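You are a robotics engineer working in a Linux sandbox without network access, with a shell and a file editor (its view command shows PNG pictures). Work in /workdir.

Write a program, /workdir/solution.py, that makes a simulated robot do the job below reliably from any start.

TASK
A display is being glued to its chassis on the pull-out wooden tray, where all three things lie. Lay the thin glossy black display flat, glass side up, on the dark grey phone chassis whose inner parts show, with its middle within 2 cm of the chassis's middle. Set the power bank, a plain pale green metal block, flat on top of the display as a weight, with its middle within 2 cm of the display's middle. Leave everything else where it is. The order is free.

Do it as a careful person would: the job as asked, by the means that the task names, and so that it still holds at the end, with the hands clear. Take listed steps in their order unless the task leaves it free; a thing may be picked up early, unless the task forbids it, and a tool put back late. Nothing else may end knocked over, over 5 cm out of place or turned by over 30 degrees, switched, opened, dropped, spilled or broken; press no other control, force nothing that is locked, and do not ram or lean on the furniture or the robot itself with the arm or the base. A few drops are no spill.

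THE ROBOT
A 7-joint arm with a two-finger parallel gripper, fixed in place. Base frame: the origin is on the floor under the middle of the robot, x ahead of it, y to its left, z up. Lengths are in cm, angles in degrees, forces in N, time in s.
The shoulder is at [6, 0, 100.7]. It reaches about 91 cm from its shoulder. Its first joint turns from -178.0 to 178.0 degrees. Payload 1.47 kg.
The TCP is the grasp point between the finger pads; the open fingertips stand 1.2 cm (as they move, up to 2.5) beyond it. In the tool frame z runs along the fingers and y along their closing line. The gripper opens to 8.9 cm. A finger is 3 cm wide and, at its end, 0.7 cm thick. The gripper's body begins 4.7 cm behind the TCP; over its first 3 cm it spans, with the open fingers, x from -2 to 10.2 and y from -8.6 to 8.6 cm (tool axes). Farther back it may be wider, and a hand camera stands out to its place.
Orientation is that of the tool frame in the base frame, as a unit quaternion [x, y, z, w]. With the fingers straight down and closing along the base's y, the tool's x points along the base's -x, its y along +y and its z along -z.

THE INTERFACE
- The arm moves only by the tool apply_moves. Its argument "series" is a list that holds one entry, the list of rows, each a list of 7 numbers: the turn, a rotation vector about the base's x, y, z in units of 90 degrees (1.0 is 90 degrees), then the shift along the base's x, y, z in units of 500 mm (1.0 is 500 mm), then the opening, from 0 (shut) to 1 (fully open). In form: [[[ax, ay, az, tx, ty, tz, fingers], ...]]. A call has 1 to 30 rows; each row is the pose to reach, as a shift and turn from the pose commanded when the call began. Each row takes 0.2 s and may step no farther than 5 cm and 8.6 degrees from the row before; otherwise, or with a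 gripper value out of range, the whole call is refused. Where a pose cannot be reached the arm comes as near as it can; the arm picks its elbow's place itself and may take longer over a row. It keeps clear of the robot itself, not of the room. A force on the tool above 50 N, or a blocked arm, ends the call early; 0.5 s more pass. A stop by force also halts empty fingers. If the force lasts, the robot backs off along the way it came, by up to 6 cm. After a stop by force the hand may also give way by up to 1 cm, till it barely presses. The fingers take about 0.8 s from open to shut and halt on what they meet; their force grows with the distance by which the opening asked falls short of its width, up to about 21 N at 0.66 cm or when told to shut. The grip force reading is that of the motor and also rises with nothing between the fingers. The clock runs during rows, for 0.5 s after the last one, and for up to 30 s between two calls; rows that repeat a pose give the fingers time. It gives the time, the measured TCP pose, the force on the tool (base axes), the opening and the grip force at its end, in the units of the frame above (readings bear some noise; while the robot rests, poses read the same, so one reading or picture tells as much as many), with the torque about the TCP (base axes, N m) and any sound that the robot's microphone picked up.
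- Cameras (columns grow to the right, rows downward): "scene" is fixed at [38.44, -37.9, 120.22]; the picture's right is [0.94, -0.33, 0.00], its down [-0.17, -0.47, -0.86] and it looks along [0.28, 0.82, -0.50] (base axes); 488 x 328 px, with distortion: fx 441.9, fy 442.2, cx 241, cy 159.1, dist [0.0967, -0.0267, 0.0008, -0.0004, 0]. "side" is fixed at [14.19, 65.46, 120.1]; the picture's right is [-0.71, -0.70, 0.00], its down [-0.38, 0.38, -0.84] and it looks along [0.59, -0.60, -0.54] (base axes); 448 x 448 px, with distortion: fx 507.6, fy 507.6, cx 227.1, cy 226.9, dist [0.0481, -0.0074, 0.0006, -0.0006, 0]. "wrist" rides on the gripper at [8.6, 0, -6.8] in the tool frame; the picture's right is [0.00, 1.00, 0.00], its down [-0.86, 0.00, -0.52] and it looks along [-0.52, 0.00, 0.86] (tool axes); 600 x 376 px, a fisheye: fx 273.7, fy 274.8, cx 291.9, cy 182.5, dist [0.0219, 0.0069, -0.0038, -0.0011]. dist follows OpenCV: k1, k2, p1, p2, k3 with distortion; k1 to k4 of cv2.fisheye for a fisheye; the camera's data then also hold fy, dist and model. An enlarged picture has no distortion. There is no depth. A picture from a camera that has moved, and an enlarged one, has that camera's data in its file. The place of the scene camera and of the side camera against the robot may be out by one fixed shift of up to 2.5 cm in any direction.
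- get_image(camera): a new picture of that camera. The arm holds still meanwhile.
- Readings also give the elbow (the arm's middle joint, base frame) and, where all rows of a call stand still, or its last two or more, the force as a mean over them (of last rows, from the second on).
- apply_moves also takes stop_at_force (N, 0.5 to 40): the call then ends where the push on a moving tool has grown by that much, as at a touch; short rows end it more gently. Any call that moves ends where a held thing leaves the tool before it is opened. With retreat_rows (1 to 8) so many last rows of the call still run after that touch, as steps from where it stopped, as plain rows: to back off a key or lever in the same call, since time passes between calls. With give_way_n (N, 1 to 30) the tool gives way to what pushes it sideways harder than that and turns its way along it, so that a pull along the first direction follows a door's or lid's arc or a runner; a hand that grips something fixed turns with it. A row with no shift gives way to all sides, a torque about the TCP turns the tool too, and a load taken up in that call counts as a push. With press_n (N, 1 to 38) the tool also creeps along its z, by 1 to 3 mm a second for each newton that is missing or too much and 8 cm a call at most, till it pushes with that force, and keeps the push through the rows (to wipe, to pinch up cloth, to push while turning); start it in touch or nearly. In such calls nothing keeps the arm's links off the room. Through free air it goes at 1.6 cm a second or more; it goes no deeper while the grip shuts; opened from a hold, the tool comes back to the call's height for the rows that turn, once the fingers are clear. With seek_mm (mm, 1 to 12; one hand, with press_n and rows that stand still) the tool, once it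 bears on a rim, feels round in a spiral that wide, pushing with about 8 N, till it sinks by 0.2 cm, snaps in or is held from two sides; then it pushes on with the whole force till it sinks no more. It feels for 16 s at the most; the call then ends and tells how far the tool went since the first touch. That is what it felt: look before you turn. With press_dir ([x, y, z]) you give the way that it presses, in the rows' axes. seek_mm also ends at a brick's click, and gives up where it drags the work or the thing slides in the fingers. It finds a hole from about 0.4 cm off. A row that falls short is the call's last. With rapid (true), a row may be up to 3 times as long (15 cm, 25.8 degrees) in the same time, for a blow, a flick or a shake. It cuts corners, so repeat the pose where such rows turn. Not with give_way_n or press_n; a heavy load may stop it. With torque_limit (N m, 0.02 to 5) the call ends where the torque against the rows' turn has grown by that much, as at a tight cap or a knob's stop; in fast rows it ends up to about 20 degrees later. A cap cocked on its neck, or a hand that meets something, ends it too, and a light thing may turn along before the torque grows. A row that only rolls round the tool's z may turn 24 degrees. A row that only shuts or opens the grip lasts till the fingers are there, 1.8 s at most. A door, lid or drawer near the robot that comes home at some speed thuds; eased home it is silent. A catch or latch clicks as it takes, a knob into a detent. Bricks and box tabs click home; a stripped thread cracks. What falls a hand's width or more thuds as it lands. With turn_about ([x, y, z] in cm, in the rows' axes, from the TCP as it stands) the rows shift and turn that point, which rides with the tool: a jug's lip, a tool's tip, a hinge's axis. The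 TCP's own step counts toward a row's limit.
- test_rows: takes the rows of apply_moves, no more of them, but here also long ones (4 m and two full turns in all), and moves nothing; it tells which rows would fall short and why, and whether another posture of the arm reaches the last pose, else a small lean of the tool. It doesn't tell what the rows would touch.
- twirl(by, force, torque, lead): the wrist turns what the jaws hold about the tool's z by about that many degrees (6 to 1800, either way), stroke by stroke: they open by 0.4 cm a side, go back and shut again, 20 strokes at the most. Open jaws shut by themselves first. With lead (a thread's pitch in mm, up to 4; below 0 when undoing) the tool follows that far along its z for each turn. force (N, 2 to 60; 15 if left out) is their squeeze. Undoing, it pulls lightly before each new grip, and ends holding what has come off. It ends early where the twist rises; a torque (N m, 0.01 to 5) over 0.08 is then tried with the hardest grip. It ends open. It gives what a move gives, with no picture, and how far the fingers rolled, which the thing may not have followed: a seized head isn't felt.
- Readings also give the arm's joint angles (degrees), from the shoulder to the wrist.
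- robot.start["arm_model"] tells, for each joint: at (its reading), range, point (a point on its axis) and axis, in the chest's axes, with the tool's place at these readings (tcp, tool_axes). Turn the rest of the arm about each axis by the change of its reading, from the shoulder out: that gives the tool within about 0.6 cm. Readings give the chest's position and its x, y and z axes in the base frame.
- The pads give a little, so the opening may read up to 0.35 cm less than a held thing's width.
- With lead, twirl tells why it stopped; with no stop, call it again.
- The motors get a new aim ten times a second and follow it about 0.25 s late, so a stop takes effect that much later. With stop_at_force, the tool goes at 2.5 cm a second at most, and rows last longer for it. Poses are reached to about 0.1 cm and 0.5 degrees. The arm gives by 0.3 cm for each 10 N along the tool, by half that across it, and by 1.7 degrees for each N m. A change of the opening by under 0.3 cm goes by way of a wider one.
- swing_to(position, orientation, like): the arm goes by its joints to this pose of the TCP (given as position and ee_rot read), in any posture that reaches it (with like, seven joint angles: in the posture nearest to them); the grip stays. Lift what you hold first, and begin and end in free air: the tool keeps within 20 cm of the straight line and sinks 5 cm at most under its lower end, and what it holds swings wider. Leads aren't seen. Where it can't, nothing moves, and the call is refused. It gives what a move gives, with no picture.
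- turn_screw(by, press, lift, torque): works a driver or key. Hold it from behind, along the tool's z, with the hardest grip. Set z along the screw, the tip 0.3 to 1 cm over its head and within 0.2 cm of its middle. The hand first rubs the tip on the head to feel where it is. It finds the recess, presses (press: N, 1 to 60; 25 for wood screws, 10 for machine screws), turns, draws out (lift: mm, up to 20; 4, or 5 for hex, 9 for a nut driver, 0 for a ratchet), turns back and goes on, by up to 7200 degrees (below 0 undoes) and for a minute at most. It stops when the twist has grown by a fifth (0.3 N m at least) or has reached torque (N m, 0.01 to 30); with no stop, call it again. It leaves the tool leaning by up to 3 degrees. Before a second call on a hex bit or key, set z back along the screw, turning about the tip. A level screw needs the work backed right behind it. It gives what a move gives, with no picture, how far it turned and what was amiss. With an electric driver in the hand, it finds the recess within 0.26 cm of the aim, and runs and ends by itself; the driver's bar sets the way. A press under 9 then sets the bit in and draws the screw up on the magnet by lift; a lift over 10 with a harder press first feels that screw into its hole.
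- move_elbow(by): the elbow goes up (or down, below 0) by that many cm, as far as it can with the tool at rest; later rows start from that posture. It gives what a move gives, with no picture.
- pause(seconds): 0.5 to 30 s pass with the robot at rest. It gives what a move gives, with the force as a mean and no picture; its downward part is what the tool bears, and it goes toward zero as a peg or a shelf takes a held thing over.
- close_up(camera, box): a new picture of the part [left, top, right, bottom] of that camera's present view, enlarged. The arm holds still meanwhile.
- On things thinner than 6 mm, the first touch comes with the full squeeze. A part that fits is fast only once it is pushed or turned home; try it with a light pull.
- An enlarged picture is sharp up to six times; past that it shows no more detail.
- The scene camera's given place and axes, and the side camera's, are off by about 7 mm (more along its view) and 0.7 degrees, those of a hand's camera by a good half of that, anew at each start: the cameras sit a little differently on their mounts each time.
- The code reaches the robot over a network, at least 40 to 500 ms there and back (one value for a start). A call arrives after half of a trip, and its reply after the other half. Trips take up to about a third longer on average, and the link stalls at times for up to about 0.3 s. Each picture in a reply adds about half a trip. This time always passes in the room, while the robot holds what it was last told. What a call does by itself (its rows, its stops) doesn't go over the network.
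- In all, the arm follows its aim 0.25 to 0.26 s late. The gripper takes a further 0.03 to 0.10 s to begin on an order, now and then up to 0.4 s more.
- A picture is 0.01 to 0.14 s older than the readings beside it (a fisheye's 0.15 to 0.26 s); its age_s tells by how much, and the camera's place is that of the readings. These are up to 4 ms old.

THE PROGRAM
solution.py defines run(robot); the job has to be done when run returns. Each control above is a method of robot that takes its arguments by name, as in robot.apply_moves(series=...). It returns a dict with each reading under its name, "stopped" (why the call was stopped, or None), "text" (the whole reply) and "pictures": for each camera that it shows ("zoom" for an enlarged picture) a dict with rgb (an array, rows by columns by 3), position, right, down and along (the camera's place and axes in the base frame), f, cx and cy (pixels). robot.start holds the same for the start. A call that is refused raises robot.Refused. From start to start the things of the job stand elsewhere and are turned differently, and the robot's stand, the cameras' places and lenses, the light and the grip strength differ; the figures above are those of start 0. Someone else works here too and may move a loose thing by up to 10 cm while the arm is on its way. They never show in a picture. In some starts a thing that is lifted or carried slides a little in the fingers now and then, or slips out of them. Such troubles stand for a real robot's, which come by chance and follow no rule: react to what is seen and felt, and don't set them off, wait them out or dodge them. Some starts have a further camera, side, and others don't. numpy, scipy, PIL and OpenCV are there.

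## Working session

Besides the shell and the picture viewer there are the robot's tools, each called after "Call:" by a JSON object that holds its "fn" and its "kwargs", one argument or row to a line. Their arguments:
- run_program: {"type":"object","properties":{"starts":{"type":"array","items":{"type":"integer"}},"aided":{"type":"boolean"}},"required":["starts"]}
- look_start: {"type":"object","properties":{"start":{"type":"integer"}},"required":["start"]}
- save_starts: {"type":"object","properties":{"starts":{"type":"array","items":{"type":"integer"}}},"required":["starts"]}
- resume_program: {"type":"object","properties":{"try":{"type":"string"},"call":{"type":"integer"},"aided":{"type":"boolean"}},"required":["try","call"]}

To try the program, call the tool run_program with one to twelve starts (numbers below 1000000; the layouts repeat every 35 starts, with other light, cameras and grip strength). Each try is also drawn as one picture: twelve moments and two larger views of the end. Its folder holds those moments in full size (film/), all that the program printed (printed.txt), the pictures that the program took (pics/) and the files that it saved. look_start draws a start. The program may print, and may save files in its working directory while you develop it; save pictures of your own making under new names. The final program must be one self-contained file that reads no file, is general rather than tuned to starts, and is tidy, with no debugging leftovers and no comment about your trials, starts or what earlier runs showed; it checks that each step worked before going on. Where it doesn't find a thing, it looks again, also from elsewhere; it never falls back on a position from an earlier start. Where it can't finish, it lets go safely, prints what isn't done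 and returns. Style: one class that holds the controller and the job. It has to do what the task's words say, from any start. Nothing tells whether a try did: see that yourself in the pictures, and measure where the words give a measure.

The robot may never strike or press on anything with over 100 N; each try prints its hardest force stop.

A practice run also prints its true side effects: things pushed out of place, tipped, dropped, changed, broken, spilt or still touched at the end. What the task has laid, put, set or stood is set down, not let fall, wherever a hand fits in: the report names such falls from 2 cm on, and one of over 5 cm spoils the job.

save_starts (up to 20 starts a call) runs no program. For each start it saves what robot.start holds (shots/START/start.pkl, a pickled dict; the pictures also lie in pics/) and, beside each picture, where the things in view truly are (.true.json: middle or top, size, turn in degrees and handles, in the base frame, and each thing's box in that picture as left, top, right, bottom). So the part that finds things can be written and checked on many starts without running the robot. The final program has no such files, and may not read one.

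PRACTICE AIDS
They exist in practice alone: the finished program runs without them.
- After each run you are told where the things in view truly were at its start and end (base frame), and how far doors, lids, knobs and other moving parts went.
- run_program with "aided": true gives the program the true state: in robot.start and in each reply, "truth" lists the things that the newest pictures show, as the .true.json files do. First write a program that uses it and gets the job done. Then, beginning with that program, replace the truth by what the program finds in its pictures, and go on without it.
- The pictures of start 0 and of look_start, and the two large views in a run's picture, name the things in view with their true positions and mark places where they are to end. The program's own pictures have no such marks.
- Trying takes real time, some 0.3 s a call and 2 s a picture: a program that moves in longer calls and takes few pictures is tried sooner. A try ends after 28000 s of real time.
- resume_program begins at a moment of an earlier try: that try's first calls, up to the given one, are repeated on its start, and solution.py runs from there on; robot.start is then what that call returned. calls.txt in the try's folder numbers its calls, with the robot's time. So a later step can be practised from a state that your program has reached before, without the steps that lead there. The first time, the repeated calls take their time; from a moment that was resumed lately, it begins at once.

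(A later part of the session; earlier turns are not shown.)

```bash
cd /workdir && cp dev/stacker.py solution.py && cmp dev/stacker.py dev/stacker_027.py && wc -l solution.py && sed -n 1,450p solution.py
```

```text
873 solution.py
"""Lay the display on the phone chassis and weigh it down with the power bank.

Lengths are in cm, angles in degrees, forces in N. The job is worked out in the tray's frame:
x runs inward from the inner face of the front lip, y to the left, z up from the tray's floor.
"""
from collections import namedtuple
from contextlib import suppress
from itertools import product

import cv2
import numpy as np
from numpy.linalg import norm
from scipy.optimize import linprog
from scipy.spatial.transform import Rotation

# A thing's pose is that of the middle of its underside, with x along its length.
Pose = namedtuple('Pose', 'position rotation')
# Rounded edges make a thing look smaller by inset. The fingertips go down beside it to low_grip over
# its underside, and must get below high_grip.
Kind = namedtuple('Kind', 'name length width height inset low_grip high_grip')
# Where the fingertips' lowest corner meets a thing (in the thing's axes), and the hand's lean.
Grip = namedtuple('Grip', 'offset shift level pitch')
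Plan = namedtuple('Plan', 'thing grip route')
Fit = namedtuple('Fit', 'pose score visible')
View = namedtuple('View', 'picture colours position axes hand_parts')

CHASSIS = Kind('chassis', 14.8, 6.8, 0.7, 0.0, None, None)
DISPLAY = Kind('display', 12.0, 6.2, 0.3, 0.11, -0.2, 0.17)
BANK = Kind('power bank', 10.4, 6.2, 1.1, 0.14, 0.3, 0.9)
STACK = (CHASSIS, DISPLAY, BANK)

# The workplace.
ROUGH_TRAY_HEIGHT = 67.0
TRAY_DEPTH = 25.0       # what lies farther in is out of reach under the counter
TRAY_HALF_WIDTH = 31.5
LIP_WIDTH, LIP_HEIGHT = 1.2, 1.4
HAND_DEPTH = 19.5       # the counter's face, less a margin
CROSSWISE_DEPTH = 10.5  # farther in, the hand has no room to turn across the tray
TURNING_DEPTHS = (9.0, 13.0)    # a thing is swung round in front of the clutter
CARRY_HEIGHT, HEADROOM = 1.9, 1.5     # over the tray, and over what a thing is taken from or set on

# The robot.
UP = np.array([0.0, 0.0, 1.0])
FINGERS_DOWN = Rotation.from_quat([0, 1, 0, 0])
UPPER_ARM, FOREARM, FOREARM_SKEW, WRIST_OFFSET, HAND_LENGTH = 29.77, 35.12, 12.75, 7.6, 24.7
FULL_OPENING, CLEAR_OPENING, HOLD_OPENING, PRESS_OPENING = 8.89, 7.1, 5.3, 3.0
FINGER_WIDTH, FINGER_THICKNESS, FINGER_TAPER, TIP_ROUNDING = 3.0, 0.7, 0.33, 0.14
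TIP_REACH = ((0.0, 3.0, 5.88, 6.4, 6.86, 7.57, 8.89), (2.46, 2.46, 2.14, 2.03, 1.89, 1.70, 1.23))
TIP_SIGHT = np.array([-0.61, 0.0, 0.79])    # from the wrist camera toward the shut fingertips
HAND_CORNERS = np.array([corner for box in (
    ((-1.5, 1.5), (-4.6, 4.6), (-3.0, 2.2)),
    ((-1.5, 1.5), (-8.6, 8.6), (-8.0, -3.0)),
    ((-2.5, 2.5), (-5.5, 5.5), (-15.0, -4.7)),
    ((-5.5, -3.0), (-2.0, 2.0), (-12.0, -8.3)),
    ((8.0, 10.8), (-1.2, 1.2), (-9.0, -6.0)),
    ((-5.0, 5.0), (-5.0, 5.0), (-25.0, -15.0))) for corner in product(*box)])
PITCHES = (0, 8, 12, 16, 20, 24, 28)
TIP_CLEARANCE = 0.16    # the fingertips come forward as they close
TOUCH_FORCE, PRESS_FORCE = 3.0, 6.0

# The job.
SEATED_DISTANCE, SEATED_ANGLE = 1.5, 12.0
STRAY_DISTANCE = 0.9    # a thing that lands by chance is left only if it is this near
ROUNDS = 30
GOOD_FIT, UNSEEN_EDGE, EXPECTED_BONUS = 0.66, 0.48, 0.2
GLARE = np.log(250 + 8)  # where the red is burnt out, the tray loses its tint
GRAINS = (0.1, 0.035)   # steps of the coarse and of the fine search for an outline
VIEWPOINTS = ((2.5, 0, 25), (4, 14, 20), (4, -14, 20), (9, 0, 15), (9, 18, 14), (-4, 8, 18), (2.5, -22, 25))


class Stacker:
    """Finds the three things with the wrist camera and stacks them, checking every step."""

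    def __init__(self, robot):
        self.robot = robot
        self.readings = robot.start
        self.opening = FULL_OPENING
        self.tray = Pose(UP * ROUGH_TRAY_HEIGHT, Rotation.identity())
        self.tray_colour = None
        self.tray_seen = False
        self.mount_error, self.range_error = np.zeros(3), 0.0
        self.view = None
        self.things = {}
        self.failed_grips = {kind: [] for kind in STACK}
        self.in_place = set()
        self.turned_back = 0

    # ----- The job -----

    def do_job(self):
        """Look and move one thing a round, till a look shows the finished stack; the last round only looks."""
        ready = False
        for rounds_left in range(ROUNDS, -1, -1):
            try:
                if not ready:
                    self.find_tray()
                    ready = True
                kind, support = self.next_step()
                if kind is None:
                    print('Done: the display lies on the chassis, with the power bank on top.')
                    return
                if rounds_left:
                    self.transfer(kind, support)
            except (RuntimeError, self.robot.Refused) as trouble:
                print(f'Trouble: {trouble}.')
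                self.let_go()
        undone = [f'the {kind.name} is not on the {support.name}'
                  for support, kind in zip(STACK, STACK[1:]) if kind not in self.in_place]
        print(f'Not done: {" and ".join(undone) or "the stack could not be checked"}.')

    def next_step(self):
        """Look what to move next and onto what (None: onto the bare tray); no thing if all is done."""
        missing = self.survey()
        if missing:
            if BANK in missing or not any(self.overlap(BANK, kind, 0.0) for kind in self.things if kind is not BANK):
                raise RuntimeError('not to be seen: ' + ', '.join(kind.name for kind in missing))
            return BANK, None
        self.in_place = {kind for support, kind in zip(STACK, STACK[1:]) if self.seated(kind, support)}
        if DISPLAY not in self.in_place:
            if self.overlap(BANK, DISPLAY, -0.3) or self.overlap(BANK, CHASSIS, -0.3):
                return BANK, None
            return DISPLAY, CHASSIS
        if BANK not in self.in_place:
            return BANK, DISPLAY
        return None, None

    def seated(self, kind, support):
        upper, lower = self.things[kind], self.things[support]
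        distance = SEATED_DISTANCE if kind in self.in_place else STRAY_DISTANCE
        skew = (self.heading(upper.rotation) - self.heading(lower.rotation) + 90) % 180 - 90
        return (norm((upper.position - lower.position)[:2]) < distance and abs(skew) < SEATED_ANGLE
                and abs(upper.position[2] - lower.position[2] - support.height) < 0.1)

    def transfer(self, kind, support):
        """Take a thing and set it on its support, or first draw it to where it can be taken."""
        targets = self.targets_on(support) if support else self.parking_places(kind)
        plan = self.plan_grip(kind, self.things[kind], targets)
        if plan:
            plan = self.close_in(kind, plan, targets)
        if not plan:
            too_deep = support is CHASSIS and self.things[CHASSIS].position[0] > CROSSWISE_DEPTH
            self.drag(CHASSIS if too_deep else kind)
            return
        held = self.grasp(kind, plan)
        self.carry(kind, plan.route, held)
        if support and self.turned_back < 2 and not self.chassis_stays(kind):
            self.turned_back += 1
            self.carry(kind, plan.route[::-1], held)
            self.set_down(kind, plan.thing, held)
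            raise RuntimeError('the chassis is no longer where it was')
        end = plan.route[-1]
        rest = Pose(end.position * [1, 1, 0] + UP * targets[0].position[2], end.rotation)
        if self.set_down(kind, rest, held) < -0.2 and support:
            del self.things[support]
            raise RuntimeError(f'the {support.name} was not felt under the {kind.name}')
        self.in_place.add(kind)

    def close_in(self, kind, plan, targets):
        """Bring the open fingers just over the thing, following it by sight; no plan if it cannot be gripped."""
        unclear = False
        for _ in range(5):
            self.move(self.backed(self.grip_pose(plan.thing, plan.grip, CLEAR_OPENING), 9.0), CLEAR_OPENING)
            seen = self.sight(kind)
            if not seen:
                break
            moved = norm(seen.position - plan.thing.position) > 1.5
            plan = self.plan_grip(kind, seen, targets)
            if not plan:
                return None
            if moved:
                continue
            hover = self.backed(self.grip_pose(plan.thing, plan.grip, CLEAR_OPENING), 2.6)
            if self.move(hover, step=1.0, stop_at_force=2 * TOUCH_FORCE):
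                break
            seen = self.sight(kind)
            if seen and norm(seen.position - plan.thing.position) < 0.8:
                return plan._replace(thing=self.alike(seen, plan.thing))
            if not seen and unclear:
                return plan     # it was seen here twice from higher up
            unclear = not seen
            self.move(self.backed(self.tcp, 6.0))
            plan = self.plan_grip(kind, self.things[kind], targets)
            if not plan:
                return None
        self.failed_grips[kind].append(self.grip_pose(plan.thing, plan.grip, CLEAR_OPENING).position)
        raise RuntimeError(f'the hand did not get over the {kind.name}')

    def grasp(self, kind, plan):
        """Feel the way down beside the thing and grip it; gives the hand's pose on the thing."""
        def at_level(level):
            return self.grip_pose(plan.thing, plan.grip._replace(level=level), CLEAR_OPENING)
        self.move(at_level(kind.height + 0.9), step=0.5)
        self.move(at_level(plan.grip.level - 0.35), step=0.2, stop_at_force=TOUCH_FORCE)
        felt = (self.tcp.position - at_level(0.0).position) @ plan.thing.rotation.apply(UP)
        self.failed_grips[kind].append(self.tcp.position)
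        if felt > kind.high_grip:
            raise RuntimeError(f'a finger found no room beside the {kind.name}')
        self.move(at_level(max(plan.grip.level, felt + 0.03)), step=0.5)
        self.set_opening(HOLD_OPENING)
        if not self.holds(kind):
            raise RuntimeError(f'the fingers did not close on the {kind.name}')
        held = self.compose(self.inverse(plan.thing), self.tcp)
        return Pose(held.position * [1, 0, 1], held.rotation)

    def carry(self, kind, route, held):
        """Lift the held thing, see that it came along, and take it low over the tray along the route."""
        start = self.compose(self.tcp, self.inverse(held))
        lifted = Pose(start.position * [1, 1, 0] + UP * route[0].position[2], route[0].rotation)
        for leg in ([start, lifted], [lifted, *route[1:]]):
            stopped = self.follow([self.compose(pose, held) for before, after in zip(leg, leg[1:])
                                   for pose in self.path(before, after, 1.5, 5.0)])
            self.things[kind] = self.compose(self.tcp, self.inverse(held))
            if not self.holds(kind):
                raise RuntimeError(f'the {kind.name} slipped out of the fingers')
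            if stopped:
                raise RuntimeError(f'the {kind.name} met something on its way')
            self.failed_grips[kind].clear()

    def chassis_stays(self, kind):
        """Whether nothing that shows past the held thing speaks against the chassis being where it was."""
        self.look()
        blocks = [self.block(kind, self.things[kind], 0.4)]
        fit = self.locate(CHASSIS, blocks) or self.refine(CHASSIS, self.things[CHASSIS], blocks)
        return fit.score > UNSEEN_EDGE - 0.05 and norm(fit.pose.position - self.things[CHASSIS].position) < 1.2

    def set_down(self, kind, rest, held):
        """Lower the held thing till it bears and let go; gives how far over the expected level that was."""
        hand = self.compose(rest, held)
        for height, step in ((0.7, 0.4), (-1.3, 0.15)):
            if self.move(Pose(hand.position + UP * height, hand.rotation), step=step, stop_at_force=TOUCH_FORCE):
                break
        else:
            raise RuntimeError(f'the {kind.name} found nothing to rest on')
        self.things[kind] = rest
        if not self.holds(kind):
            raise RuntimeError(f'the {kind.name} slipped out of the fingers')
        over = self.tcp.position[2] - hand.position[2]
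        self.set_opening(CLEAR_OPENING)
        self.move(Pose(self.tcp.position + UP * 8.0, self.tcp.rotation), step=2.0)
        return over

    def drag(self, kind):
        """Draw a thing that the fingers cannot get round toward free space, by its top."""
        self.failed_grips[kind].clear()
        thing = self.things[kind]
        rest, shift = self.plan_press(kind, thing), self.way_out(kind, thing)
        self.move(self.backed(rest, 6.0), PRESS_OPENING)
        self.move(self.backed(rest, 1.5), step=1.0, stop_at_force=2 * TOUCH_FORCE)
        if not self.move(self.backed(rest, -0.4), step=0.2, stop_at_force=TOUCH_FORCE):
            raise RuntimeError(f'the fingers missed the top of the {kind.name}')
        goal = Pose(self.tcp.position + shift, self.tcp.rotation)
        poses = [self.tcp] * 4 + self.path(self.tcp, goal, 0.25)
        self.readings = self.robot.apply_moves(series=[self.rows(poses)], press_n=PRESS_FORCE, press_dir=[0, 0, -1])
        self.things[kind] = Pose(thing.position + shift, thing.rotation)
        self.move(self.backed(self.tcp, 8.0), step=2.0)

    def let_go(self):
        """Set down whatever is held, right where it is, open the fingers and take the hand up."""
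        try:
            if self.opening == HOLD_OPENING:
                if self.readings['opening'] > HOLD_OPENING + 0.3:
                    self.move(Pose(self.tcp.position * [1, 1, 0] + UP, self.tcp.rotation),
                              step=0.2, stop_at_force=TOUCH_FORCE)
                opening = max(CLEAR_OPENING, self.readings['opening'] + 0.7)
                self.set_opening(opening)
                if self.readings['stopped']:
                    self.set_opening(opening)
            self.move(self.backed(self.tcp, max(0.0, 11.0 - self.tcp.position[2])), step=2.0)
        except (RuntimeError, self.robot.Refused) as trouble:
            print(f'Trouble: {trouble}.')

    def holds(self, kind):
        return kind.width - 0.5 < self.readings['opening'] < kind.width + 0.3

    # ----- Planning -----

    def targets_on(self, support):
        base = self.things[support]
        return self.both_ways(Pose(base.position + UP * support.height, self.yaw(self.heading(base.rotation))))

    def parking_places(self, kind):
        """The nearest places on the bare tray with room for a thing and for the fingers."""
        here = self.things[kind].position
        places = [Pose(np.array([x, y, 0.0]), self.yaw(heading))
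                  for x, heading in ((5.5, 90), (7.5, 0)) for y in np.arange(-26.0, 27.0)]
        places.sort(key=lambda place: 100 * self.clutter(self.footprint(kind, place, 1.8)).mean()
                    + 0.2 * norm(place.position - here))
        return places[:3]

    def plan_grip(self, kind, thing, targets):
        """The best grip with room for the fingers, from which a target can be reached."""
        if len(self.failed_grips[kind]) >= 3:
            return None
        last = kind.length / 2 - (0.55 if kind is DISPLAY else 1.8)
        options = []
        for way, offset, shift, pitch in product(self.both_ways(thing), np.linspace(-last, last, 15),
                                                 (0.0, -0.2, 0.2), PITCHES):
            grip = Grip(offset, shift, 0.0, pitch)
            pose = self.grip_pose(way, grip, CLEAR_OPENING)
            if self.depth(pose) > HAND_DEPTH or not self.within_reach(pose):
                continue
            tips = self.fingertips(pose)
            by_lip = LIP_HEIGHT - np.maximum(tips[:, 0], 0.0) / FINGER_TAPER
            floor = (np.maximum(self.ground(tips, kind, 0.15), by_lip) - tips[:, 2]).max()
            if floor > kind.high_grip - 0.05:
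                continue
            grip = grip._replace(level=max(kind.low_grip, floor + TIP_CLEARANCE))
            unknown = self.clutter(tips * [1, 1, 0]) & (self.ground(tips, None, 0.3) == 0)
            cost = ((0.25 if kind is DISPLAY else 0.8) * abs(offset) + 0.05 * pitch + 3 * abs(shift) + 3 * grip.level
                    + 0.004 * self.heading(way.rotation) + 4 * unknown.mean()
                    + 5 * sum(norm(pose.position - spot) < 1.4 for spot in self.failed_grips[kind]))
            options.append((cost, way, grip))
        for _, way, grip in sorted(options, key=lambda option: option[0]):
            for target in targets:
                route = self.plan_route(kind, way, grip, target)
                if route:
                    return Plan(way, grip, route)
        return None

    def plan_route(self, kind, thing, grip, target):
        """The poses through which a held thing goes from over its place to over its target."""
        held = self.grip_pose(Pose(np.zeros(3), Rotation.identity()), grip._replace(shift=0.0), CLEAR_OPENING)
        tips = self.fingertips(self.compose(target, held))
        from_lip = min(tips[:, 0].min() - 0.25, self.footprint(kind, target, 0.2)[:, 0].min())
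        start, end = (Pose(np.array([x, y, max(CARRY_HEIGHT, z + HEADROOM)]), self.yaw(self.heading(rotation)))
                      for (x, y, z), rotation in (thing, target))
        end.position[0] += np.clip(-from_lip, 0.0, 1.0)
        if self.depth(self.compose(end, held)) > HAND_DEPTH or not self.within_reach(self.compose(end, held)):
            return None
        for depth, turn_at in product(TURNING_DEPTHS, (14.0, 7.0, 0.0)):
            drawn = np.minimum(start.position, [depth, np.inf, np.inf])
            spot = end.position + (drawn - end.position) * turn_at / max(norm(drawn - end.position), turn_at, 1e-6)
            route = [start, Pose(drawn, start.rotation), Pose(np.append(spot[:2], drawn[2]), start.rotation),
                     Pose(np.append(spot[:2], max(drawn[2], end.position[2])), end.rotation), end]
            if all(self.within_reach(self.compose(pose, held))
                   for before, after in zip(route, route[1:]) for pose in self.path(before, after, 10.0, 25.0)):
                return route
        return None

    def plan_press(self, kind, thing):
        """A pose with both fingertips on top of a thing, as near its middle as the hand gets."""
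        way = self.alike(thing, Pose(thing.position, Rotation.identity()))
        for offset, pitch in product(np.arange(0.0, kind.length / 2 - 0.4, 0.5), PITCHES):
            spot = self.compose(way, Pose(np.array([-offset, 0.0, 0.0]), Rotation.identity()))
            hand = Pose(spot.position, spot.rotation * self.yaw(-self.heading(way.rotation)))
            pose = self.grip_pose(hand, Grip(0.0, 0.0, kind.height, pitch), PRESS_OPENING)
            if self.depth(pose) < HAND_DEPTH and self.within_reach(pose):
                return pose
        raise RuntimeError(f'the {kind.name} is out of reach')

    def way_out(self, kind, thing):
        """The short shift after which a thing has the most bare tray round it."""
        def cost(shift):
            points = self.footprint(kind, Pose(thing.position + shift, thing.rotation), 1.5) * [1, 1, 0]
            others = self.clutter(points) & ~self.covers(kind, thing, points, 0.2)
            return others.mean() + 0.05 * max(0.0, thing.position[0] + shift[0] - CROSSWISE_DEPTH + 2.5)
        return min((self.yaw(angle).apply([2.5, 0, 0]) for angle in range(0, 360, 30)), key=cost)

    def grip_pose(self, thing, grip, opening):
        lean = Rotation.from_euler('y', -grip.pitch, degrees=True) * FINGERS_DOWN
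        corner = lean.apply([FINGER_WIDTH / 2 if grip.pitch else 0.0, 0.0, np.interp(opening, *TIP_REACH)])
        return self.compose(thing, Pose(np.array([grip.offset, grip.shift, grip.level]) - corner, lean))

    @staticmethod
    def fingertips(pose):
        """Points on the ends of both fingers, over the stretch that they cover as they close."""
        across = CLEAR_OPENING / 2 + FINGER_THICKNESS - np.array([0.0, 0.4, 0.8, 1.1])
        points = product(np.linspace(-0.5, 0.5, 5) * FINGER_WIDTH, [*across, *-across],
                         [np.interp(CLEAR_OPENING, *TIP_REACH)])
        return pose.position + pose.rotation.apply(list(points))

    @staticmethod
    def depth(pose):
        """How far in toward the counter the hand comes."""
        return pose.position[0] + pose.rotation.apply(HAND_CORNERS)[:, 0].max()

    def within_reach(self, pose):
        """Whether the arm gets there without stretching out, flipping its wrist or rolling it to its stop."""
        shoulder = np.add(self.readings['chest position'], self.robot.start['arm_model']['point'][1])
        along = pose.rotation.apply(UP)
        flange = pose.position - HAND_LENGTH * along - self.in_tray(shoulder)
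        outward = flange * [1, 1, 0] / norm(flange[:2])
        aside = outward - along * (outward @ along)
        wrist = flange - WRIST_OFFSET * aside / norm(aside)
        span = norm(wrist)
        if not 20.0 < span < UPPER_ARM + FOREARM - 2.4:
            return False
        forearm_drop = np.arccos((FOREARM ** 2 + span ** 2 - UPPER_ARM ** 2) / (2 * FOREARM * span))
        bend = 90 - FOREARM_SKEW + np.degrees(np.arcsin(wrist[2] / span) - forearm_drop - np.arcsin(outward @ along))
        azimuth = np.degrees(np.arctan2(outward[1], outward[0]))
        return bend > 6.0 and azimuth - 25.0 < self.heading(pose.rotation) < 215.0

    # ----- Geometry -----

    @staticmethod
    def yaw(angle):
        return Rotation.from_euler('z', angle, degrees=True)

    @staticmethod
    def heading(rotation):
        """The way that a thing's length or the hand's front points, from -90 to 270."""
        across = rotation.apply([0, 1, 0])
        return np.degrees(np.arctan2(across[1], across[0])) % 360 - 90

    @staticmethod
    def compose(outer, inner):
        return Pose(outer.position + outer.rotation.apply(inner.position), outer.rotation * inner.rotation)

    @staticmethod
    def inverse(pose):
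        return Pose(-pose.rotation.inv().apply(pose.position), pose.rotation.inv())

    @staticmethod
    def backed(pose, distance):
        return Pose(pose.position - distance * pose.rotation.apply(UP), pose.rotation)

    def both_ways(self, pose):
        ways = [pose, Pose(pose.position, pose.rotation * self.yaw(180))]
        return sorted(ways, key=lambda way: self.heading(way.rotation))

    def alike(self, pose, model):
        """A thing's pose, told end for end like the model."""
        return min(self.both_ways(pose), key=lambda way: (way.rotation * model.rotation.inv()).magnitude())

    def in_tray(self, point):
        return self.tray.rotation.inv().apply(np.subtract(point, self.tray.position))

    @staticmethod
    def footprint(kind, pose, margin):
        grid = np.mgrid[-1:1:25j, -1:1:15j, 0:1].reshape(3, -1).T
        return pose.position + pose.rotation.apply(grid * [kind.length / 2 + margin, kind.width / 2 + margin, 0])

    @staticmethod
    def covers(kind, pose, points, margin):
        local = (points - pose.position) @ pose.rotation.as_matrix()
        return (np.abs(local[..., :2]) < [kind.length / 2 + margin, kind.width / 2 + margin]).all(axis=-1)

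    def overlap(self, kind, other, margin):
        return self.covers(other, self.things[other], self.footprint(kind, self.things[kind], 0.0), margin).any()

    def ground(self, points, kind, margin, others=(CHASSIS, DISPLAY, BANK)):
        """The height of the lip and of the other things under these points."""
        heights = LIP_HEIGHT * (np.abs(points[:, 0] + LIP_WIDTH / 2) < LIP_WIDTH / 2 + margin)
        for other in others:
            if other is not kind and other in self.things:
                pose = self.things[other]
                normal = pose.rotation.apply(UP)
                top = pose.position[2] + (other.height - (points - pose.position)[:, :2] @ normal[:2]) / normal[2]
                heights = np.maximum(heights, top * self.covers(other, pose, points, margin))
        return heights
```

```bash
cd /workdir && sed -n 450,880p solution.py
```

```text
        return heights

    def at_rest(self, kind, pose):
        """How a thing at this place lies on what is under it: as low as its supports allow."""
        flat = Pose(pose.position * [1, 1, 0], self.yaw(self.heading(pose.rotation)))
        if kind is CHASSIS:
            return flat
        points = self.footprint(kind, flat, 0.0)
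        heights = self.ground(points, kind, -0.3, (CHASSIS,) if kind is DISPLAY else (CHASSIS, DISPLAY))
        if not heights.any():
            return flat
        plane = np.column_stack([(points - flat.position)[:, :2], np.ones(len(points))])
        slope_x, slope_y, height = linprog([0, 0, 1], -plane, -heights, bounds=(None, None)).x
        return Pose(flat.position + UP * height, Rotation.from_rotvec([slope_y, -slope_x, 0]) * flat.rotation)

    # ----- Moving -----

    @property
    def tcp(self):
        return Pose(self.in_tray(self.readings['position']),
                    self.tray.rotation.inv() * Rotation.from_quat(self.readings['ee_rot']))

    def path(self, start, end, step, turn=7.0):
        """Poses along a straight line; the heading turns the way that the wrist's range allows."""
        first, last = self.heading(start.rotation), self.heading(end.rotation)
        lean = self.yaw(-first) * start.rotation
        tilt = (self.yaw(-last) * end.rotation * lean.inv()).as_rotvec(degrees=True)
        shift = end.position - start.position
        count = int(np.ceil(max(norm(shift) / step, np.hypot(last - first, norm(tilt)) / turn, 1.0)))
        return [Pose(start.position + part * shift,
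                     self.yaw(first + part * (last - first)) * Rotation.from_rotvec(part * tilt, degrees=True) * lean)
                for part in np.arange(1, count + 1) / count]

    def rows(self, poses):
        here, to_base = self.tcp, self.tray.rotation
        return [[*(to_base.apply((pose.rotation * here.rotation.inv()).as_rotvec(degrees=True)) / 90).tolist(),
                 *(to_base.apply(pose.position - here.position) / 50).tolist(), min(1.0, self.opening / FULL_OPENING)]
                for pose in poses]

    def follow(self, poses, **stops):
        """Go through these poses, keeping off the counter; tells whether the robot stopped early."""
        poses = [Pose(pose.position - [max(0.0, self.depth(pose) - HAND_DEPTH - 0.3), 0, 0], pose.rotation)
                 for pose in poses + poses[-1:]]
        for first in range(0, len(poses), 30):
            part = poses[first:first + 30]
            self.readings = self.robot.apply_moves(series=[self.rows(part)], **stops)
            if self.readings['stopped']:
                return True
            askew = np.degrees((self.tcp.rotation * part[-1].rotation.inv()).magnitude())
            if norm(self.tcp.position - part[-1].position) > 0.8 or askew > 3.0:
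                raise RuntimeError('the arm fell short of its aim')
        return False

    def move(self, pose, opening=None, step=3.0, **stops):
        """Go straight to a pose; with a stop by force, tells whether the hand touched something."""
        self.opening = self.opening if opening is None else opening
        stopped = self.follow(self.path(self.tcp, pose, step), **stops)
        if stopped and not stops:
            raise RuntimeError(f'the arm was stopped ({self.readings["stopped"]})')
        return stopped

    def set_opening(self, opening):
        self.opening = opening
        self.readings = self.robot.apply_moves(series=[self.rows([self.tcp] * 3)])

    def unwind(self, pose):
        """Swing to a pose, or to free air near it, in the posture in which the wrist has room to turn left."""
        goal = self.compose(self.tray, pose)
        azimuth = np.degrees(np.arctan2(goal.position[1], goal.position[0]))
        for back, aside in product((0.0, 6.0, 12.0), (0.0, -12.0, 12.0)):
            position = goal.position + self.yaw(azimuth).apply([-back, aside, back / 2])
            with suppress(self.robot.Refused):
                self.readings = self.robot.swing_to(
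                    position=position.tolist(), orientation=goal.rotation.as_quat().tolist(),
                    like=[float(azimuth), 10, 0, 120, 0, 50, 160])
                return
        raise RuntimeError('the arm found no way to unwind')

    def go_to_viewpoint(self, x, y, z):
        pose = Pose(np.array([x, y, z]), FINGERS_DOWN)
        joints = self.readings['joint angles']
        if joints[6] < 0 or joints[5] < 0 or max(abs(joints[2]), abs(joints[4])) > 60:
            here = self.tcp
            self.move(Pose(np.array([min(here.position[0], 2.0), here.position[1], max(here.position[2], 20.0)]),
                           here.rotation))
            self.unwind(Pose(np.array([min(x, 0.0), y, max(z, 22.0)]), FINGERS_DOWN))
        self.move(pose, FULL_OPENING)

    # ----- Finding the tray and the things -----

    def find_tray(self):
        """Lay the tray's frame by sight, then make it exact by touch and by checking the camera."""
        self.first_sight()
        self.view_tray()
        self.feel_tray()
        self.view_tray()
        self.size_up_chassis()
        self.lay_frame(np.array([6.0, 0.0, 0.0]))

    def first_sight(self):
        """Look round for the chassis and for the tray's lip in front of it."""
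        self.tray, self.tray_seen = Pose(UP * ROUGH_TRAY_HEIGHT, Rotation.identity()), False
        start = self.robot.start['position']
        azimuth = np.degrees(np.arctan2(start[1], start[0]))
        for heading in (None, azimuth, azimuth + 35, azimuth - 35, azimuth + 70, azimuth - 70):
            if heading is not None:
                self.unwind(self.compose(Pose(np.zeros(3), self.yaw(heading)), Pose([38.0, 0.0, 30.0], FINGERS_DOWN)))
            self.look()
            self.guess_tray_colour()
            chassis = self.size_up_chassis()
            if chassis:
                around = self.footprint(CHASSIS, chassis.pose, 4.0)
                self.gauge_tray_colour(around[~self.covers(CHASSIS, chassis.pose, around, 1.0)])
                if self.lay_frame(chassis.pose.position):
                    return
        raise RuntimeError('the tray with the chassis is not to be seen')

    def view_tray(self):
        self.go_to_viewpoint(*VIEWPOINTS[0])
        self.look()
        self.gauge_tray_colour(np.mgrid[1:13, -24:25, 0:1].reshape(3, -1).T)
        if not self.lay_frame(np.array([6.0, 0.0, 0.0])):
            raise RuntimeError("the tray's lip is not to be seen")
        self.centre_frame()

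    def guess_tray_colour(self):
        """The tray is among the brightest large surfaces in the view."""
        colours = self.view.colours.reshape(-1, 3)
        colours = colours[np.argsort(colours.sum(axis=1))]
        self.tray_colour = np.median(colours[round(0.85 * len(colours)):round(0.95 * len(colours))], axis=0)

    def gauge_tray_colour(self, points):
        """Take the tray's colour from the brighter, less orange ones of these points."""
        colours = self.sample(points)[~self.hidden(points)]
        colours = colours[colours.sum(axis=1) >= np.nanpercentile(colours.sum(axis=1), 30)]
        warmth = colours[:, 0] - colours[:, 2]
        if len(colours) > 10:
            self.tray_colour = np.median(colours[warmth <= np.percentile(warmth, 80)], axis=0)

    def lay_frame(self, inside):
        """Lay the frame on the straight edge, on the robot's side of a point, where the pale tray ends in wood."""
        away = inside - self.in_tray([0, 0, 0])
        angles = np.degrees(np.arctan2(away[1], away[0])) + np.arange(-60, 61, 1.5)
        distances = np.arange(1.0, 20.0, 0.3)
        for _ in range(2):
            lines = np.stack(np.meshgrid(-distances, np.arange(-22.0, 23.0, 1.5), LIP_HEIGHT, indexing='ij'), -1)
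            points = inside * [1, 1, 0] + lines[:, :, 0] @ self.yaw(-angles).as_matrix()[:, None]
            wood = np.where(self.hidden(points), np.nan, np.clip(-self.tones(points)[1] / 0.35, 0, 1))
            steps = wood[:, 4:] - wood[:, :-4]
            steps = np.nansum(steps, axis=2) / np.maximum(np.isfinite(steps).sum(axis=2), 18)
            best, at = np.unravel_index(steps.argmax(), steps.shape)
            angle, distance = angles[best], distances[at + 2]
            if steps.max() < 0.25:
                return False
            angles, distances = angle + np.arange(-2, 2.1, 0.2), distance + np.arange(-1.0, 1.0, 0.12)
        lip = Pose(inside * [1, 1, 0] - self.yaw(angle).apply([distance, 0, 0]), self.yaw(angle))
        self.set_frame(self.compose(self.tray, lip))
        return True

    def centre_frame(self):
        """Shift the frame along the lip to the middle of the lip's length."""
        along = np.arange(-55.0, 55.0, 0.5)
        wood = [np.clip(-self.tones(np.stack(np.broadcast_arrays(x, along, LIP_HEIGHT), -1))[1] / 0.35, 0, 1)
                for x in (-0.6, 0.6)]
        width = np.ones(round(4 * TRAY_HALF_WIDTH))
        middle = along[np.convolve(np.nan_to_num(wood[0] - wood[1]), width, 'same').argmax()]
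        self.set_frame(self.compose(self.tray, Pose(np.array([0.0, middle, 0.0]), Rotation.identity())))

    def set_frame(self, frame):
        self.tray, self.tray_seen = frame, True
        self.adopt(self.view.picture)

    def feel_tray(self):
        """Touch the tray where it is barest to learn its level."""
        grid = np.moveaxis(np.mgrid[-1:15:0.5, -34:34:0.5, 0:1][..., 0], 0, -1)
        taken = grid[cv2.medianBlur(np.uint8(self.clutter(grid)), 3) > 0]
        spot = max((np.array([x, y, 0.0]) for x in (5.0, 7.0, 9.0) for y in np.arange(-24.0, 25.0)),
                   key=lambda spot: norm(taken - spot, axis=1).min(initial=20.0))
        self.move(Pose(spot + UP * 7.0, FINGERS_DOWN), 0.0)
        self.check_bare(spot)
        if not self.move(Pose(spot - UP, FINGERS_DOWN), step=0.3, stop_at_force=TOUCH_FORCE):
            raise RuntimeError('the tray was not felt')
        level = self.tcp.position[2] - np.interp(0.0, *TIP_REACH)
        self.move(self.backed(self.tcp, 2.0), step=1.0)
        self.check_bare(spot)
        self.check_mount()
        self.tray = Pose(self.tray.position + UP * level, self.tray.rotation)

    def check_bare(self, spot):
        self.look()
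        if self.clutter(spot + np.mgrid[-2:2:9j, -1.5:1.5:7j, 0:1].reshape(3, -1).T).mean() > 0.15:
            raise RuntimeError('something lies where the tray was to be felt')

    def size_up_chassis(self):
        """Find the chassis in the view, and correct the camera's distance by how large it looks."""
        def assume(error):
            self.range_error = error
            self.adopt(self.view.picture)

        before = self.range_error
        for error in (before, before + 1.2, before - 1.2):
            assume(error)
            chassis = self.locate(CHASSIS)
            if chassis:
                break
        else:
            assume(before)
            return None
        errors, weights = np.arange(-2.4, 2.5, 0.2), []
        for error in errors:
            assume(error)
            weights.append(np.exp(30 * self.refine(CHASSIS, chassis.pose, []).score))
        assume(np.average(errors, weights=weights))
        return self.refine(CHASSIS, chassis.pose, [])

    def check_mount(self):
        """Correct the camera's place by where the shut fingertips show against the bare tray."""
        hand, tip = self.tcp, np.array([FINGER_WIDTH / 2, 0.0, np.interp(0.0, *TIP_REACH)])
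        across = np.array([0.0, 1.0, 0.0])
        beyond = np.cross(across, TIP_SIGHT)
        side, end = np.mgrid[-2.4:2.41:0.03, -1.8:1.81:0.03]
        bright = self.tones(hand.position + hand.rotation.apply(
            (tip + side[..., None] * across + end[..., None] * beyond).reshape(-1, 3)).reshape(*side.shape, 3))[0]
        finger = np.float32(bright < (np.nanpercentile(bright, 5) + np.nanpercentile(bright, 70)) / 2)
        shape = np.float32((np.abs(side) < FINGER_THICKNESS) & (end < -TIP_ROUNDING))[40:-40, 40:-40]
        match = cv2.matchTemplate(finger, shape, cv2.TM_SQDIFF) / shape.size
        if not match.min() < 0.1:
            raise RuntimeError('the fingertips are not to be seen')
        off_side, off_end = (np.array(np.unravel_index(match.argmin(), match.shape)) - 40) * 0.03
        self.mount_error -= off_side * across + off_end * beyond

    def survey(self):
        """Find the three things, from as many places as it takes; gives those that were not found."""
        found = {}
        for viewpoint in VIEWPOINTS:
            self.go_to_viewpoint(*viewpoint)
            self.look()
            self.pick_out(found)
            if len(found) == len(STACK):
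                break
        return [kind for kind in STACK if kind not in found]

    def pick_out(self, found):
        """Add what the view shows to the things found. Each may hide or bear another, so it is gone over twice."""
        wanted = [kind for kind in STACK if kind not in found]
        for kind in [kind for kind in (BANK, CHASSIS, DISPLAY, CHASSIS, BANK) if kind in wanted]:
            fit = self.locate(kind, self.blocks_over(kind, found))
            if fit:
                found[kind] = self.things[kind] = fit.pose

    def blocks_over(self, kind, poses):
        return [self.block(other, poses[other], 0.15) for other in STACK[STACK.index(kind) + 1:] if other in poses]

    @staticmethod
    def block(kind, pose, margin):
        half = np.array([kind.length / 2 + margin, kind.width / 2 + margin, 0.0])
        return pose, -half, half + UP * kind.height

    def sight(self, kind):
        """Where a thing lies now, by a new picture, if that shows it."""
        self.look()
        fit = self.locate(kind, self.blocks_over(kind, self.things))
        if not fit:
            return None
        self.things[kind] = fit.pose
        return fit.pose

    # ----- Seeing -----

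    def look(self):
        self.adopt(self.robot.get_image(camera='wrist')['pictures']['wrist'])

    def adopt(self, picture):
        """Make a picture of the wrist camera, taken from where the hand is, the present view."""
        hand, gap = self.tcp, self.readings['opening'] / 2
        reach = np.interp(2 * gap, *TIP_REACH)
        parts = [(hand, (-3.0, -6.0, -15.0), (2.4, 6.0, -4.2))]
        for pose in (hand, Pose(hand.position, hand.rotation * self.yaw(180))):
            parts += [(pose, (-1.8, gap - 0.2, -3.0), (1.8, gap + 1.2, reach + 0.3)),
                      (pose, (-1.5, gap, -6.0), (1.5, gap + 4.0, reach - 2.8))]
        colours = np.log(cv2.GaussianBlur(np.float32(picture['rgb']), (0, 0), 0.6) + 8)
        error = hand.rotation.apply(self.mount_error + self.range_error * TIP_SIGHT)
        axes = self.tray.rotation.inv().apply([picture[axis] for axis in ('right', 'down', 'along')])
        self.view = View(picture, colours, self.in_tray(picture['position']) + error, axes, parts)

    def sample(self, points):
        """The logarithm of the colour in which each point is seen; not a number outside the picture."""
        picture = self.view.picture
        x, y, z = np.moveaxis((points - self.view.position) @ self.view.axes.T, -1, 0)
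        radius = np.hypot(x, y) + 1e-9
        angle = np.arctan2(radius, z)
        scale = angle * np.polyval([*picture['dist'][::-1], 1.0], angle ** 2) / radius
        columns = np.where(angle < np.radians(60), picture['cx'] + picture['f'] * x * scale, -9)
        rows = picture['cy'] + picture['fy'] * y * scale
        maps = [np.float32(pixels).reshape(-1, points.shape[-2]) for pixels in (columns, rows)]
        return cv2.remap(self.view.colours, *maps, cv2.INTER_LINEAR, borderValue=[np.nan] * 3).reshape(points.shape)

    def hidden(self, points, blocks=()):
        """Which points lie behind the hand, or behind one of these blocks (pose, low corner, high corner)."""
        hidden = np.zeros(points.shape[:-1], bool)
        for pose, low, high in [*self.view.hand_parts, *blocks]:
            axes = pose.rotation.as_matrix()
            eye, rays = (self.view.position - pose.position) @ axes, (points - self.view.position) @ axes + 1e-9
            near, far = (low - eye) / rays, (high - eye) / rays
            enter, leave = np.minimum(near, far).max(axis=-1), np.maximum(near, far).min(axis=-1)
            hidden |= (enter < leave) & (leave > 0)
        return hidden

    def tones(self, points):
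        """How much brighter, bluer and greener than the tray each point looks."""
        red, green, blue = np.moveaxis(self.sample(points) - self.tray_colour, -1, 0)
        return (red + green + blue) / 3, blue - red, green - red

    def clutter(self, points):
        """Which of these points are seen to be other than bare tray."""
        bright, blue, green = self.tones(points)
        cooler = ((blue > 0.18) | (green > 0.12)) & (self.sample(points)[..., 0] < GLARE)
        return ((bright < -1.0) | (blue < -0.18) | (green < -0.12) | cooler) & ~self.hidden(points)

    def likeness(self, kind, points):
        """From 0 to 1, how much the colour at each point speaks for this kind of thing."""
        bright, blue, green = self.tones(points)
        if kind is BANK:
            return np.clip((green + blue - 0.42) / 0.25, 0, 1) * (green < 0.6) * (bright > -1.0)
        dark = np.clip((-bright - 0.3) / 0.4, 0, 1) * (np.abs(green) < 0.35)
        mirrored = 0.7 * np.clip((blue - 0.1) / 0.15, 0, 1) * (green < 0.25)
        return np.maximum(dark, mirrored)

    def locate(self, kind, blocks=()):
        """The best fit of a thing in the view, if there is a good one; where it is expected, less will do."""
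        expected = [self.things[kind]] if kind in self.things else []
        candidates = [self.refine(kind, pose, blocks, GRAINS[-1:]) for pose in expected]
        candidates += [self.refine(kind, guess, blocks) for guess in expected + self.propose(kind, blocks)]
        fits = []
        for fit in candidates:
            if any(norm((fit.pose.position - pose.position)[:2]) < 0.8 for pose in expected) and fit.visible > 0.1:
                fit = fit._replace(score=fit.score + EXPECTED_BONUS)
            if fit.score > GOOD_FIT and self.on_tray(fit.pose.position):
                fits.append(fit)
        return max(fits, key=lambda fit: fit.score, default=None)

    def on_tray(self, points):
        within = (points[..., 0] > 0) & (points[..., 0] < TRAY_DEPTH) & (np.abs(points[..., 1]) < TRAY_HALF_WIDTH)
        return within | (not self.tray_seen)

    def propose(self, kind, blocks):
        """The places where a patch of a thing's size and colour stands out in the view from above."""
        cell = 1 / 3
        near, far, side = (-4, 34, 42) if self.tray_seen else (0, 95, 80)
        grid = np.moveaxis(np.mgrid[near:far:cell, -side:side:cell, 0:1][..., 0], 0, -1) + UP * kind.height
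        maps = [self.likeness(kind, grid)]
        if kind is DISPLAY:
            maps.append(np.clip((-self.tones(grid)[0] - 0.9) / 0.4, 0, 1))
        unseen = np.isnan(maps[0]) | self.hidden(grid, blocks)
        patch = np.moveaxis(np.mgrid[-28:29, -28:29, 0:1][..., 0], 0, -1) * cell
        kernels = []
        for angle in range(0, 180, 10):
            inner, outer = (self.covers(kind, Pose(np.zeros(3), self.yaw(angle)), patch, margin) for margin in (0, 1.0))
            kernels.append(np.float32(inner / inner.sum() - (outer & ~inner) / (outer & ~inner).sum()))
        guesses = []
        for values in maps:
            values = np.float32(np.where(unseen, 0.0, values - 0.4))
            answers = np.array([cv2.filter2D(values, -1, kernel) for kernel in kernels])
            best = answers.max(axis=0) * self.on_tray(grid)
            for _ in range(5):
                row, column = np.unravel_index(best.argmax(), best.shape)
                guesses.append(Pose(grid[row, column] * [1, 1, 0], self.yaw(10 * answers[:, row, column].argmax())))
                best[max(0, row - 7):row + 8, max(0, column - 7):column + 8] = 0
        return guesses

    def refine(self, kind, pose, blocks, grains=GRAINS):
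        """Shift and turn a thing's outline onto the edges near it, and rate the outcome."""
        half = np.array([kind.length / 2, kind.width / 2, 0.0]) - kind.inset * (1 - UP)
        normals = np.repeat([[1.0, 0, 0], [-1, 0, 0], [0, 1, 0], [0, -1, 0]], 20, axis=0)
        along = np.tile(np.linspace(-1, 1, 20), 4)[:, None] * np.abs(normals[:, [1, 0, 2]])
        outline = normals * half + along * (half - 0.7)
        levers = np.cross(outline, normals)[:, 2] / half[0]
        for grain in grains:
            pose = self.at_rest(kind, pose)
            steps, slack = np.arange(-12, 13), np.arange(-round(0.14 / grain), round(0.14 / grain) + 1)
            contrast, seen = self.edge_profiles(kind, pose, outline, normals, np.arange(-30, 31) * grain, blocks)
            # By turn, side and outward shift: how well that side of the outline lies on an edge.
            picks = 30 + np.rint(np.outer(steps, levers)).astype(int)[..., None] + np.arange(-16, 17)
            picked = np.where(seen, contrast, UNSEEN_EDGE)[np.arange(len(outline))[:, None], picks]
            sides = np.log(0.02 + picked.reshape(len(steps), 4, 20, -1).mean(axis=2))
            # By turn, axis and shift: the same for two opposite sides, with some slack in the size.
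            pairs = (sides[:, 0::2, 16 + slack[:, None] + steps] + sides[:, 1::2, 16 + slack[:, None] - steps]
                     - 0.4 * grain * np.abs(slack)[:, None]).max(axis=2) - 0.02 * grain * np.abs(steps)
            totals = pairs.max(axis=2).sum(axis=1) - 0.02 * grain * np.abs(steps)
            turn = totals.argmax()
            shift = np.append(steps[pairs[turn].argmax(axis=1)] * grain, 0.0)
            pose = self.compose(pose, Pose(shift, Rotation.from_rotvec(UP * steps[turn] * grain / half[0])))
        face = self.footprint(kind, pose, -0.4) + UP * kind.height
        alike, bright = self.likeness(kind, face), self.tones(face)[0]
        shown = np.isfinite(bright) & ~self.hidden(face, blocks)
        score = np.exp(totals[turn] / 4) * min(1.0, (alike[shown].sum() + 10) / (0.75 * shown.sum() + 10))
        if kind is DISPLAY:
            score *= min(1.0, ((bright[shown] < -1.0).sum() + 10) / (0.3 * shown.sum() + 10))
        return Fit(pose, score, (~self.hidden(pose.position + pose.rotation.apply(outline), blocks)
                                 & np.isfinite(contrast[:, 30])).mean())

    def edge_profiles(self, kind, pose, outline, normals, offsets, blocks):
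        """How much like the thing's edge the view looks at these offsets from each point of its outline."""
        eye = self.compose(self.inverse(pose), Pose(self.view.position, pose.rotation)).position
        # A dark thing's side that faces the camera belongs to its outline.
        facing = (((eye - outline) * normals).sum(axis=1) > 0) & (kind is not BANK)
        edge = outline + UP * kind.height * np.where(facing, 0.15, 1.0)[:, None]
        gap = max(offsets[1] - offsets[0], 0.08, 0.0045 * norm(eye))
        inner, outer = (pose.position + (edge[:, None] + normals[:, None] * (offsets + side * gap)[:, None])
                        @ pose.rotation.as_matrix().T for side in (-1, 1))
        bright, blue, green = np.subtract(self.tones(inner), self.tones(outer))
        step = {BANK: 1.5 * (green + blue), CHASSIS: -bright, DISPLAY: np.hypot(bright, 1.5 * blue)}[kind]
        step = np.maximum(step - 0.05, 0)
        seen = np.isfinite(step) & ~self.hidden(inner, blocks) & ~self.hidden(outer, blocks)
        if kind is DISPLAY and CHASSIS in self.things:
            # The chassis's own outline says nothing about the display.
            chassis = self.things[CHASSIS]
            seen &= ~(self.hidden(inner, [self.block(CHASSIS, chassis, 0.3)])
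                      & ~self.hidden(outer, [self.block(CHASSIS, chassis, -0.15)]))
        return step / np.hypot(step, 0.3), seen


def run(robot):
    Stacker(robot).do_job()
```

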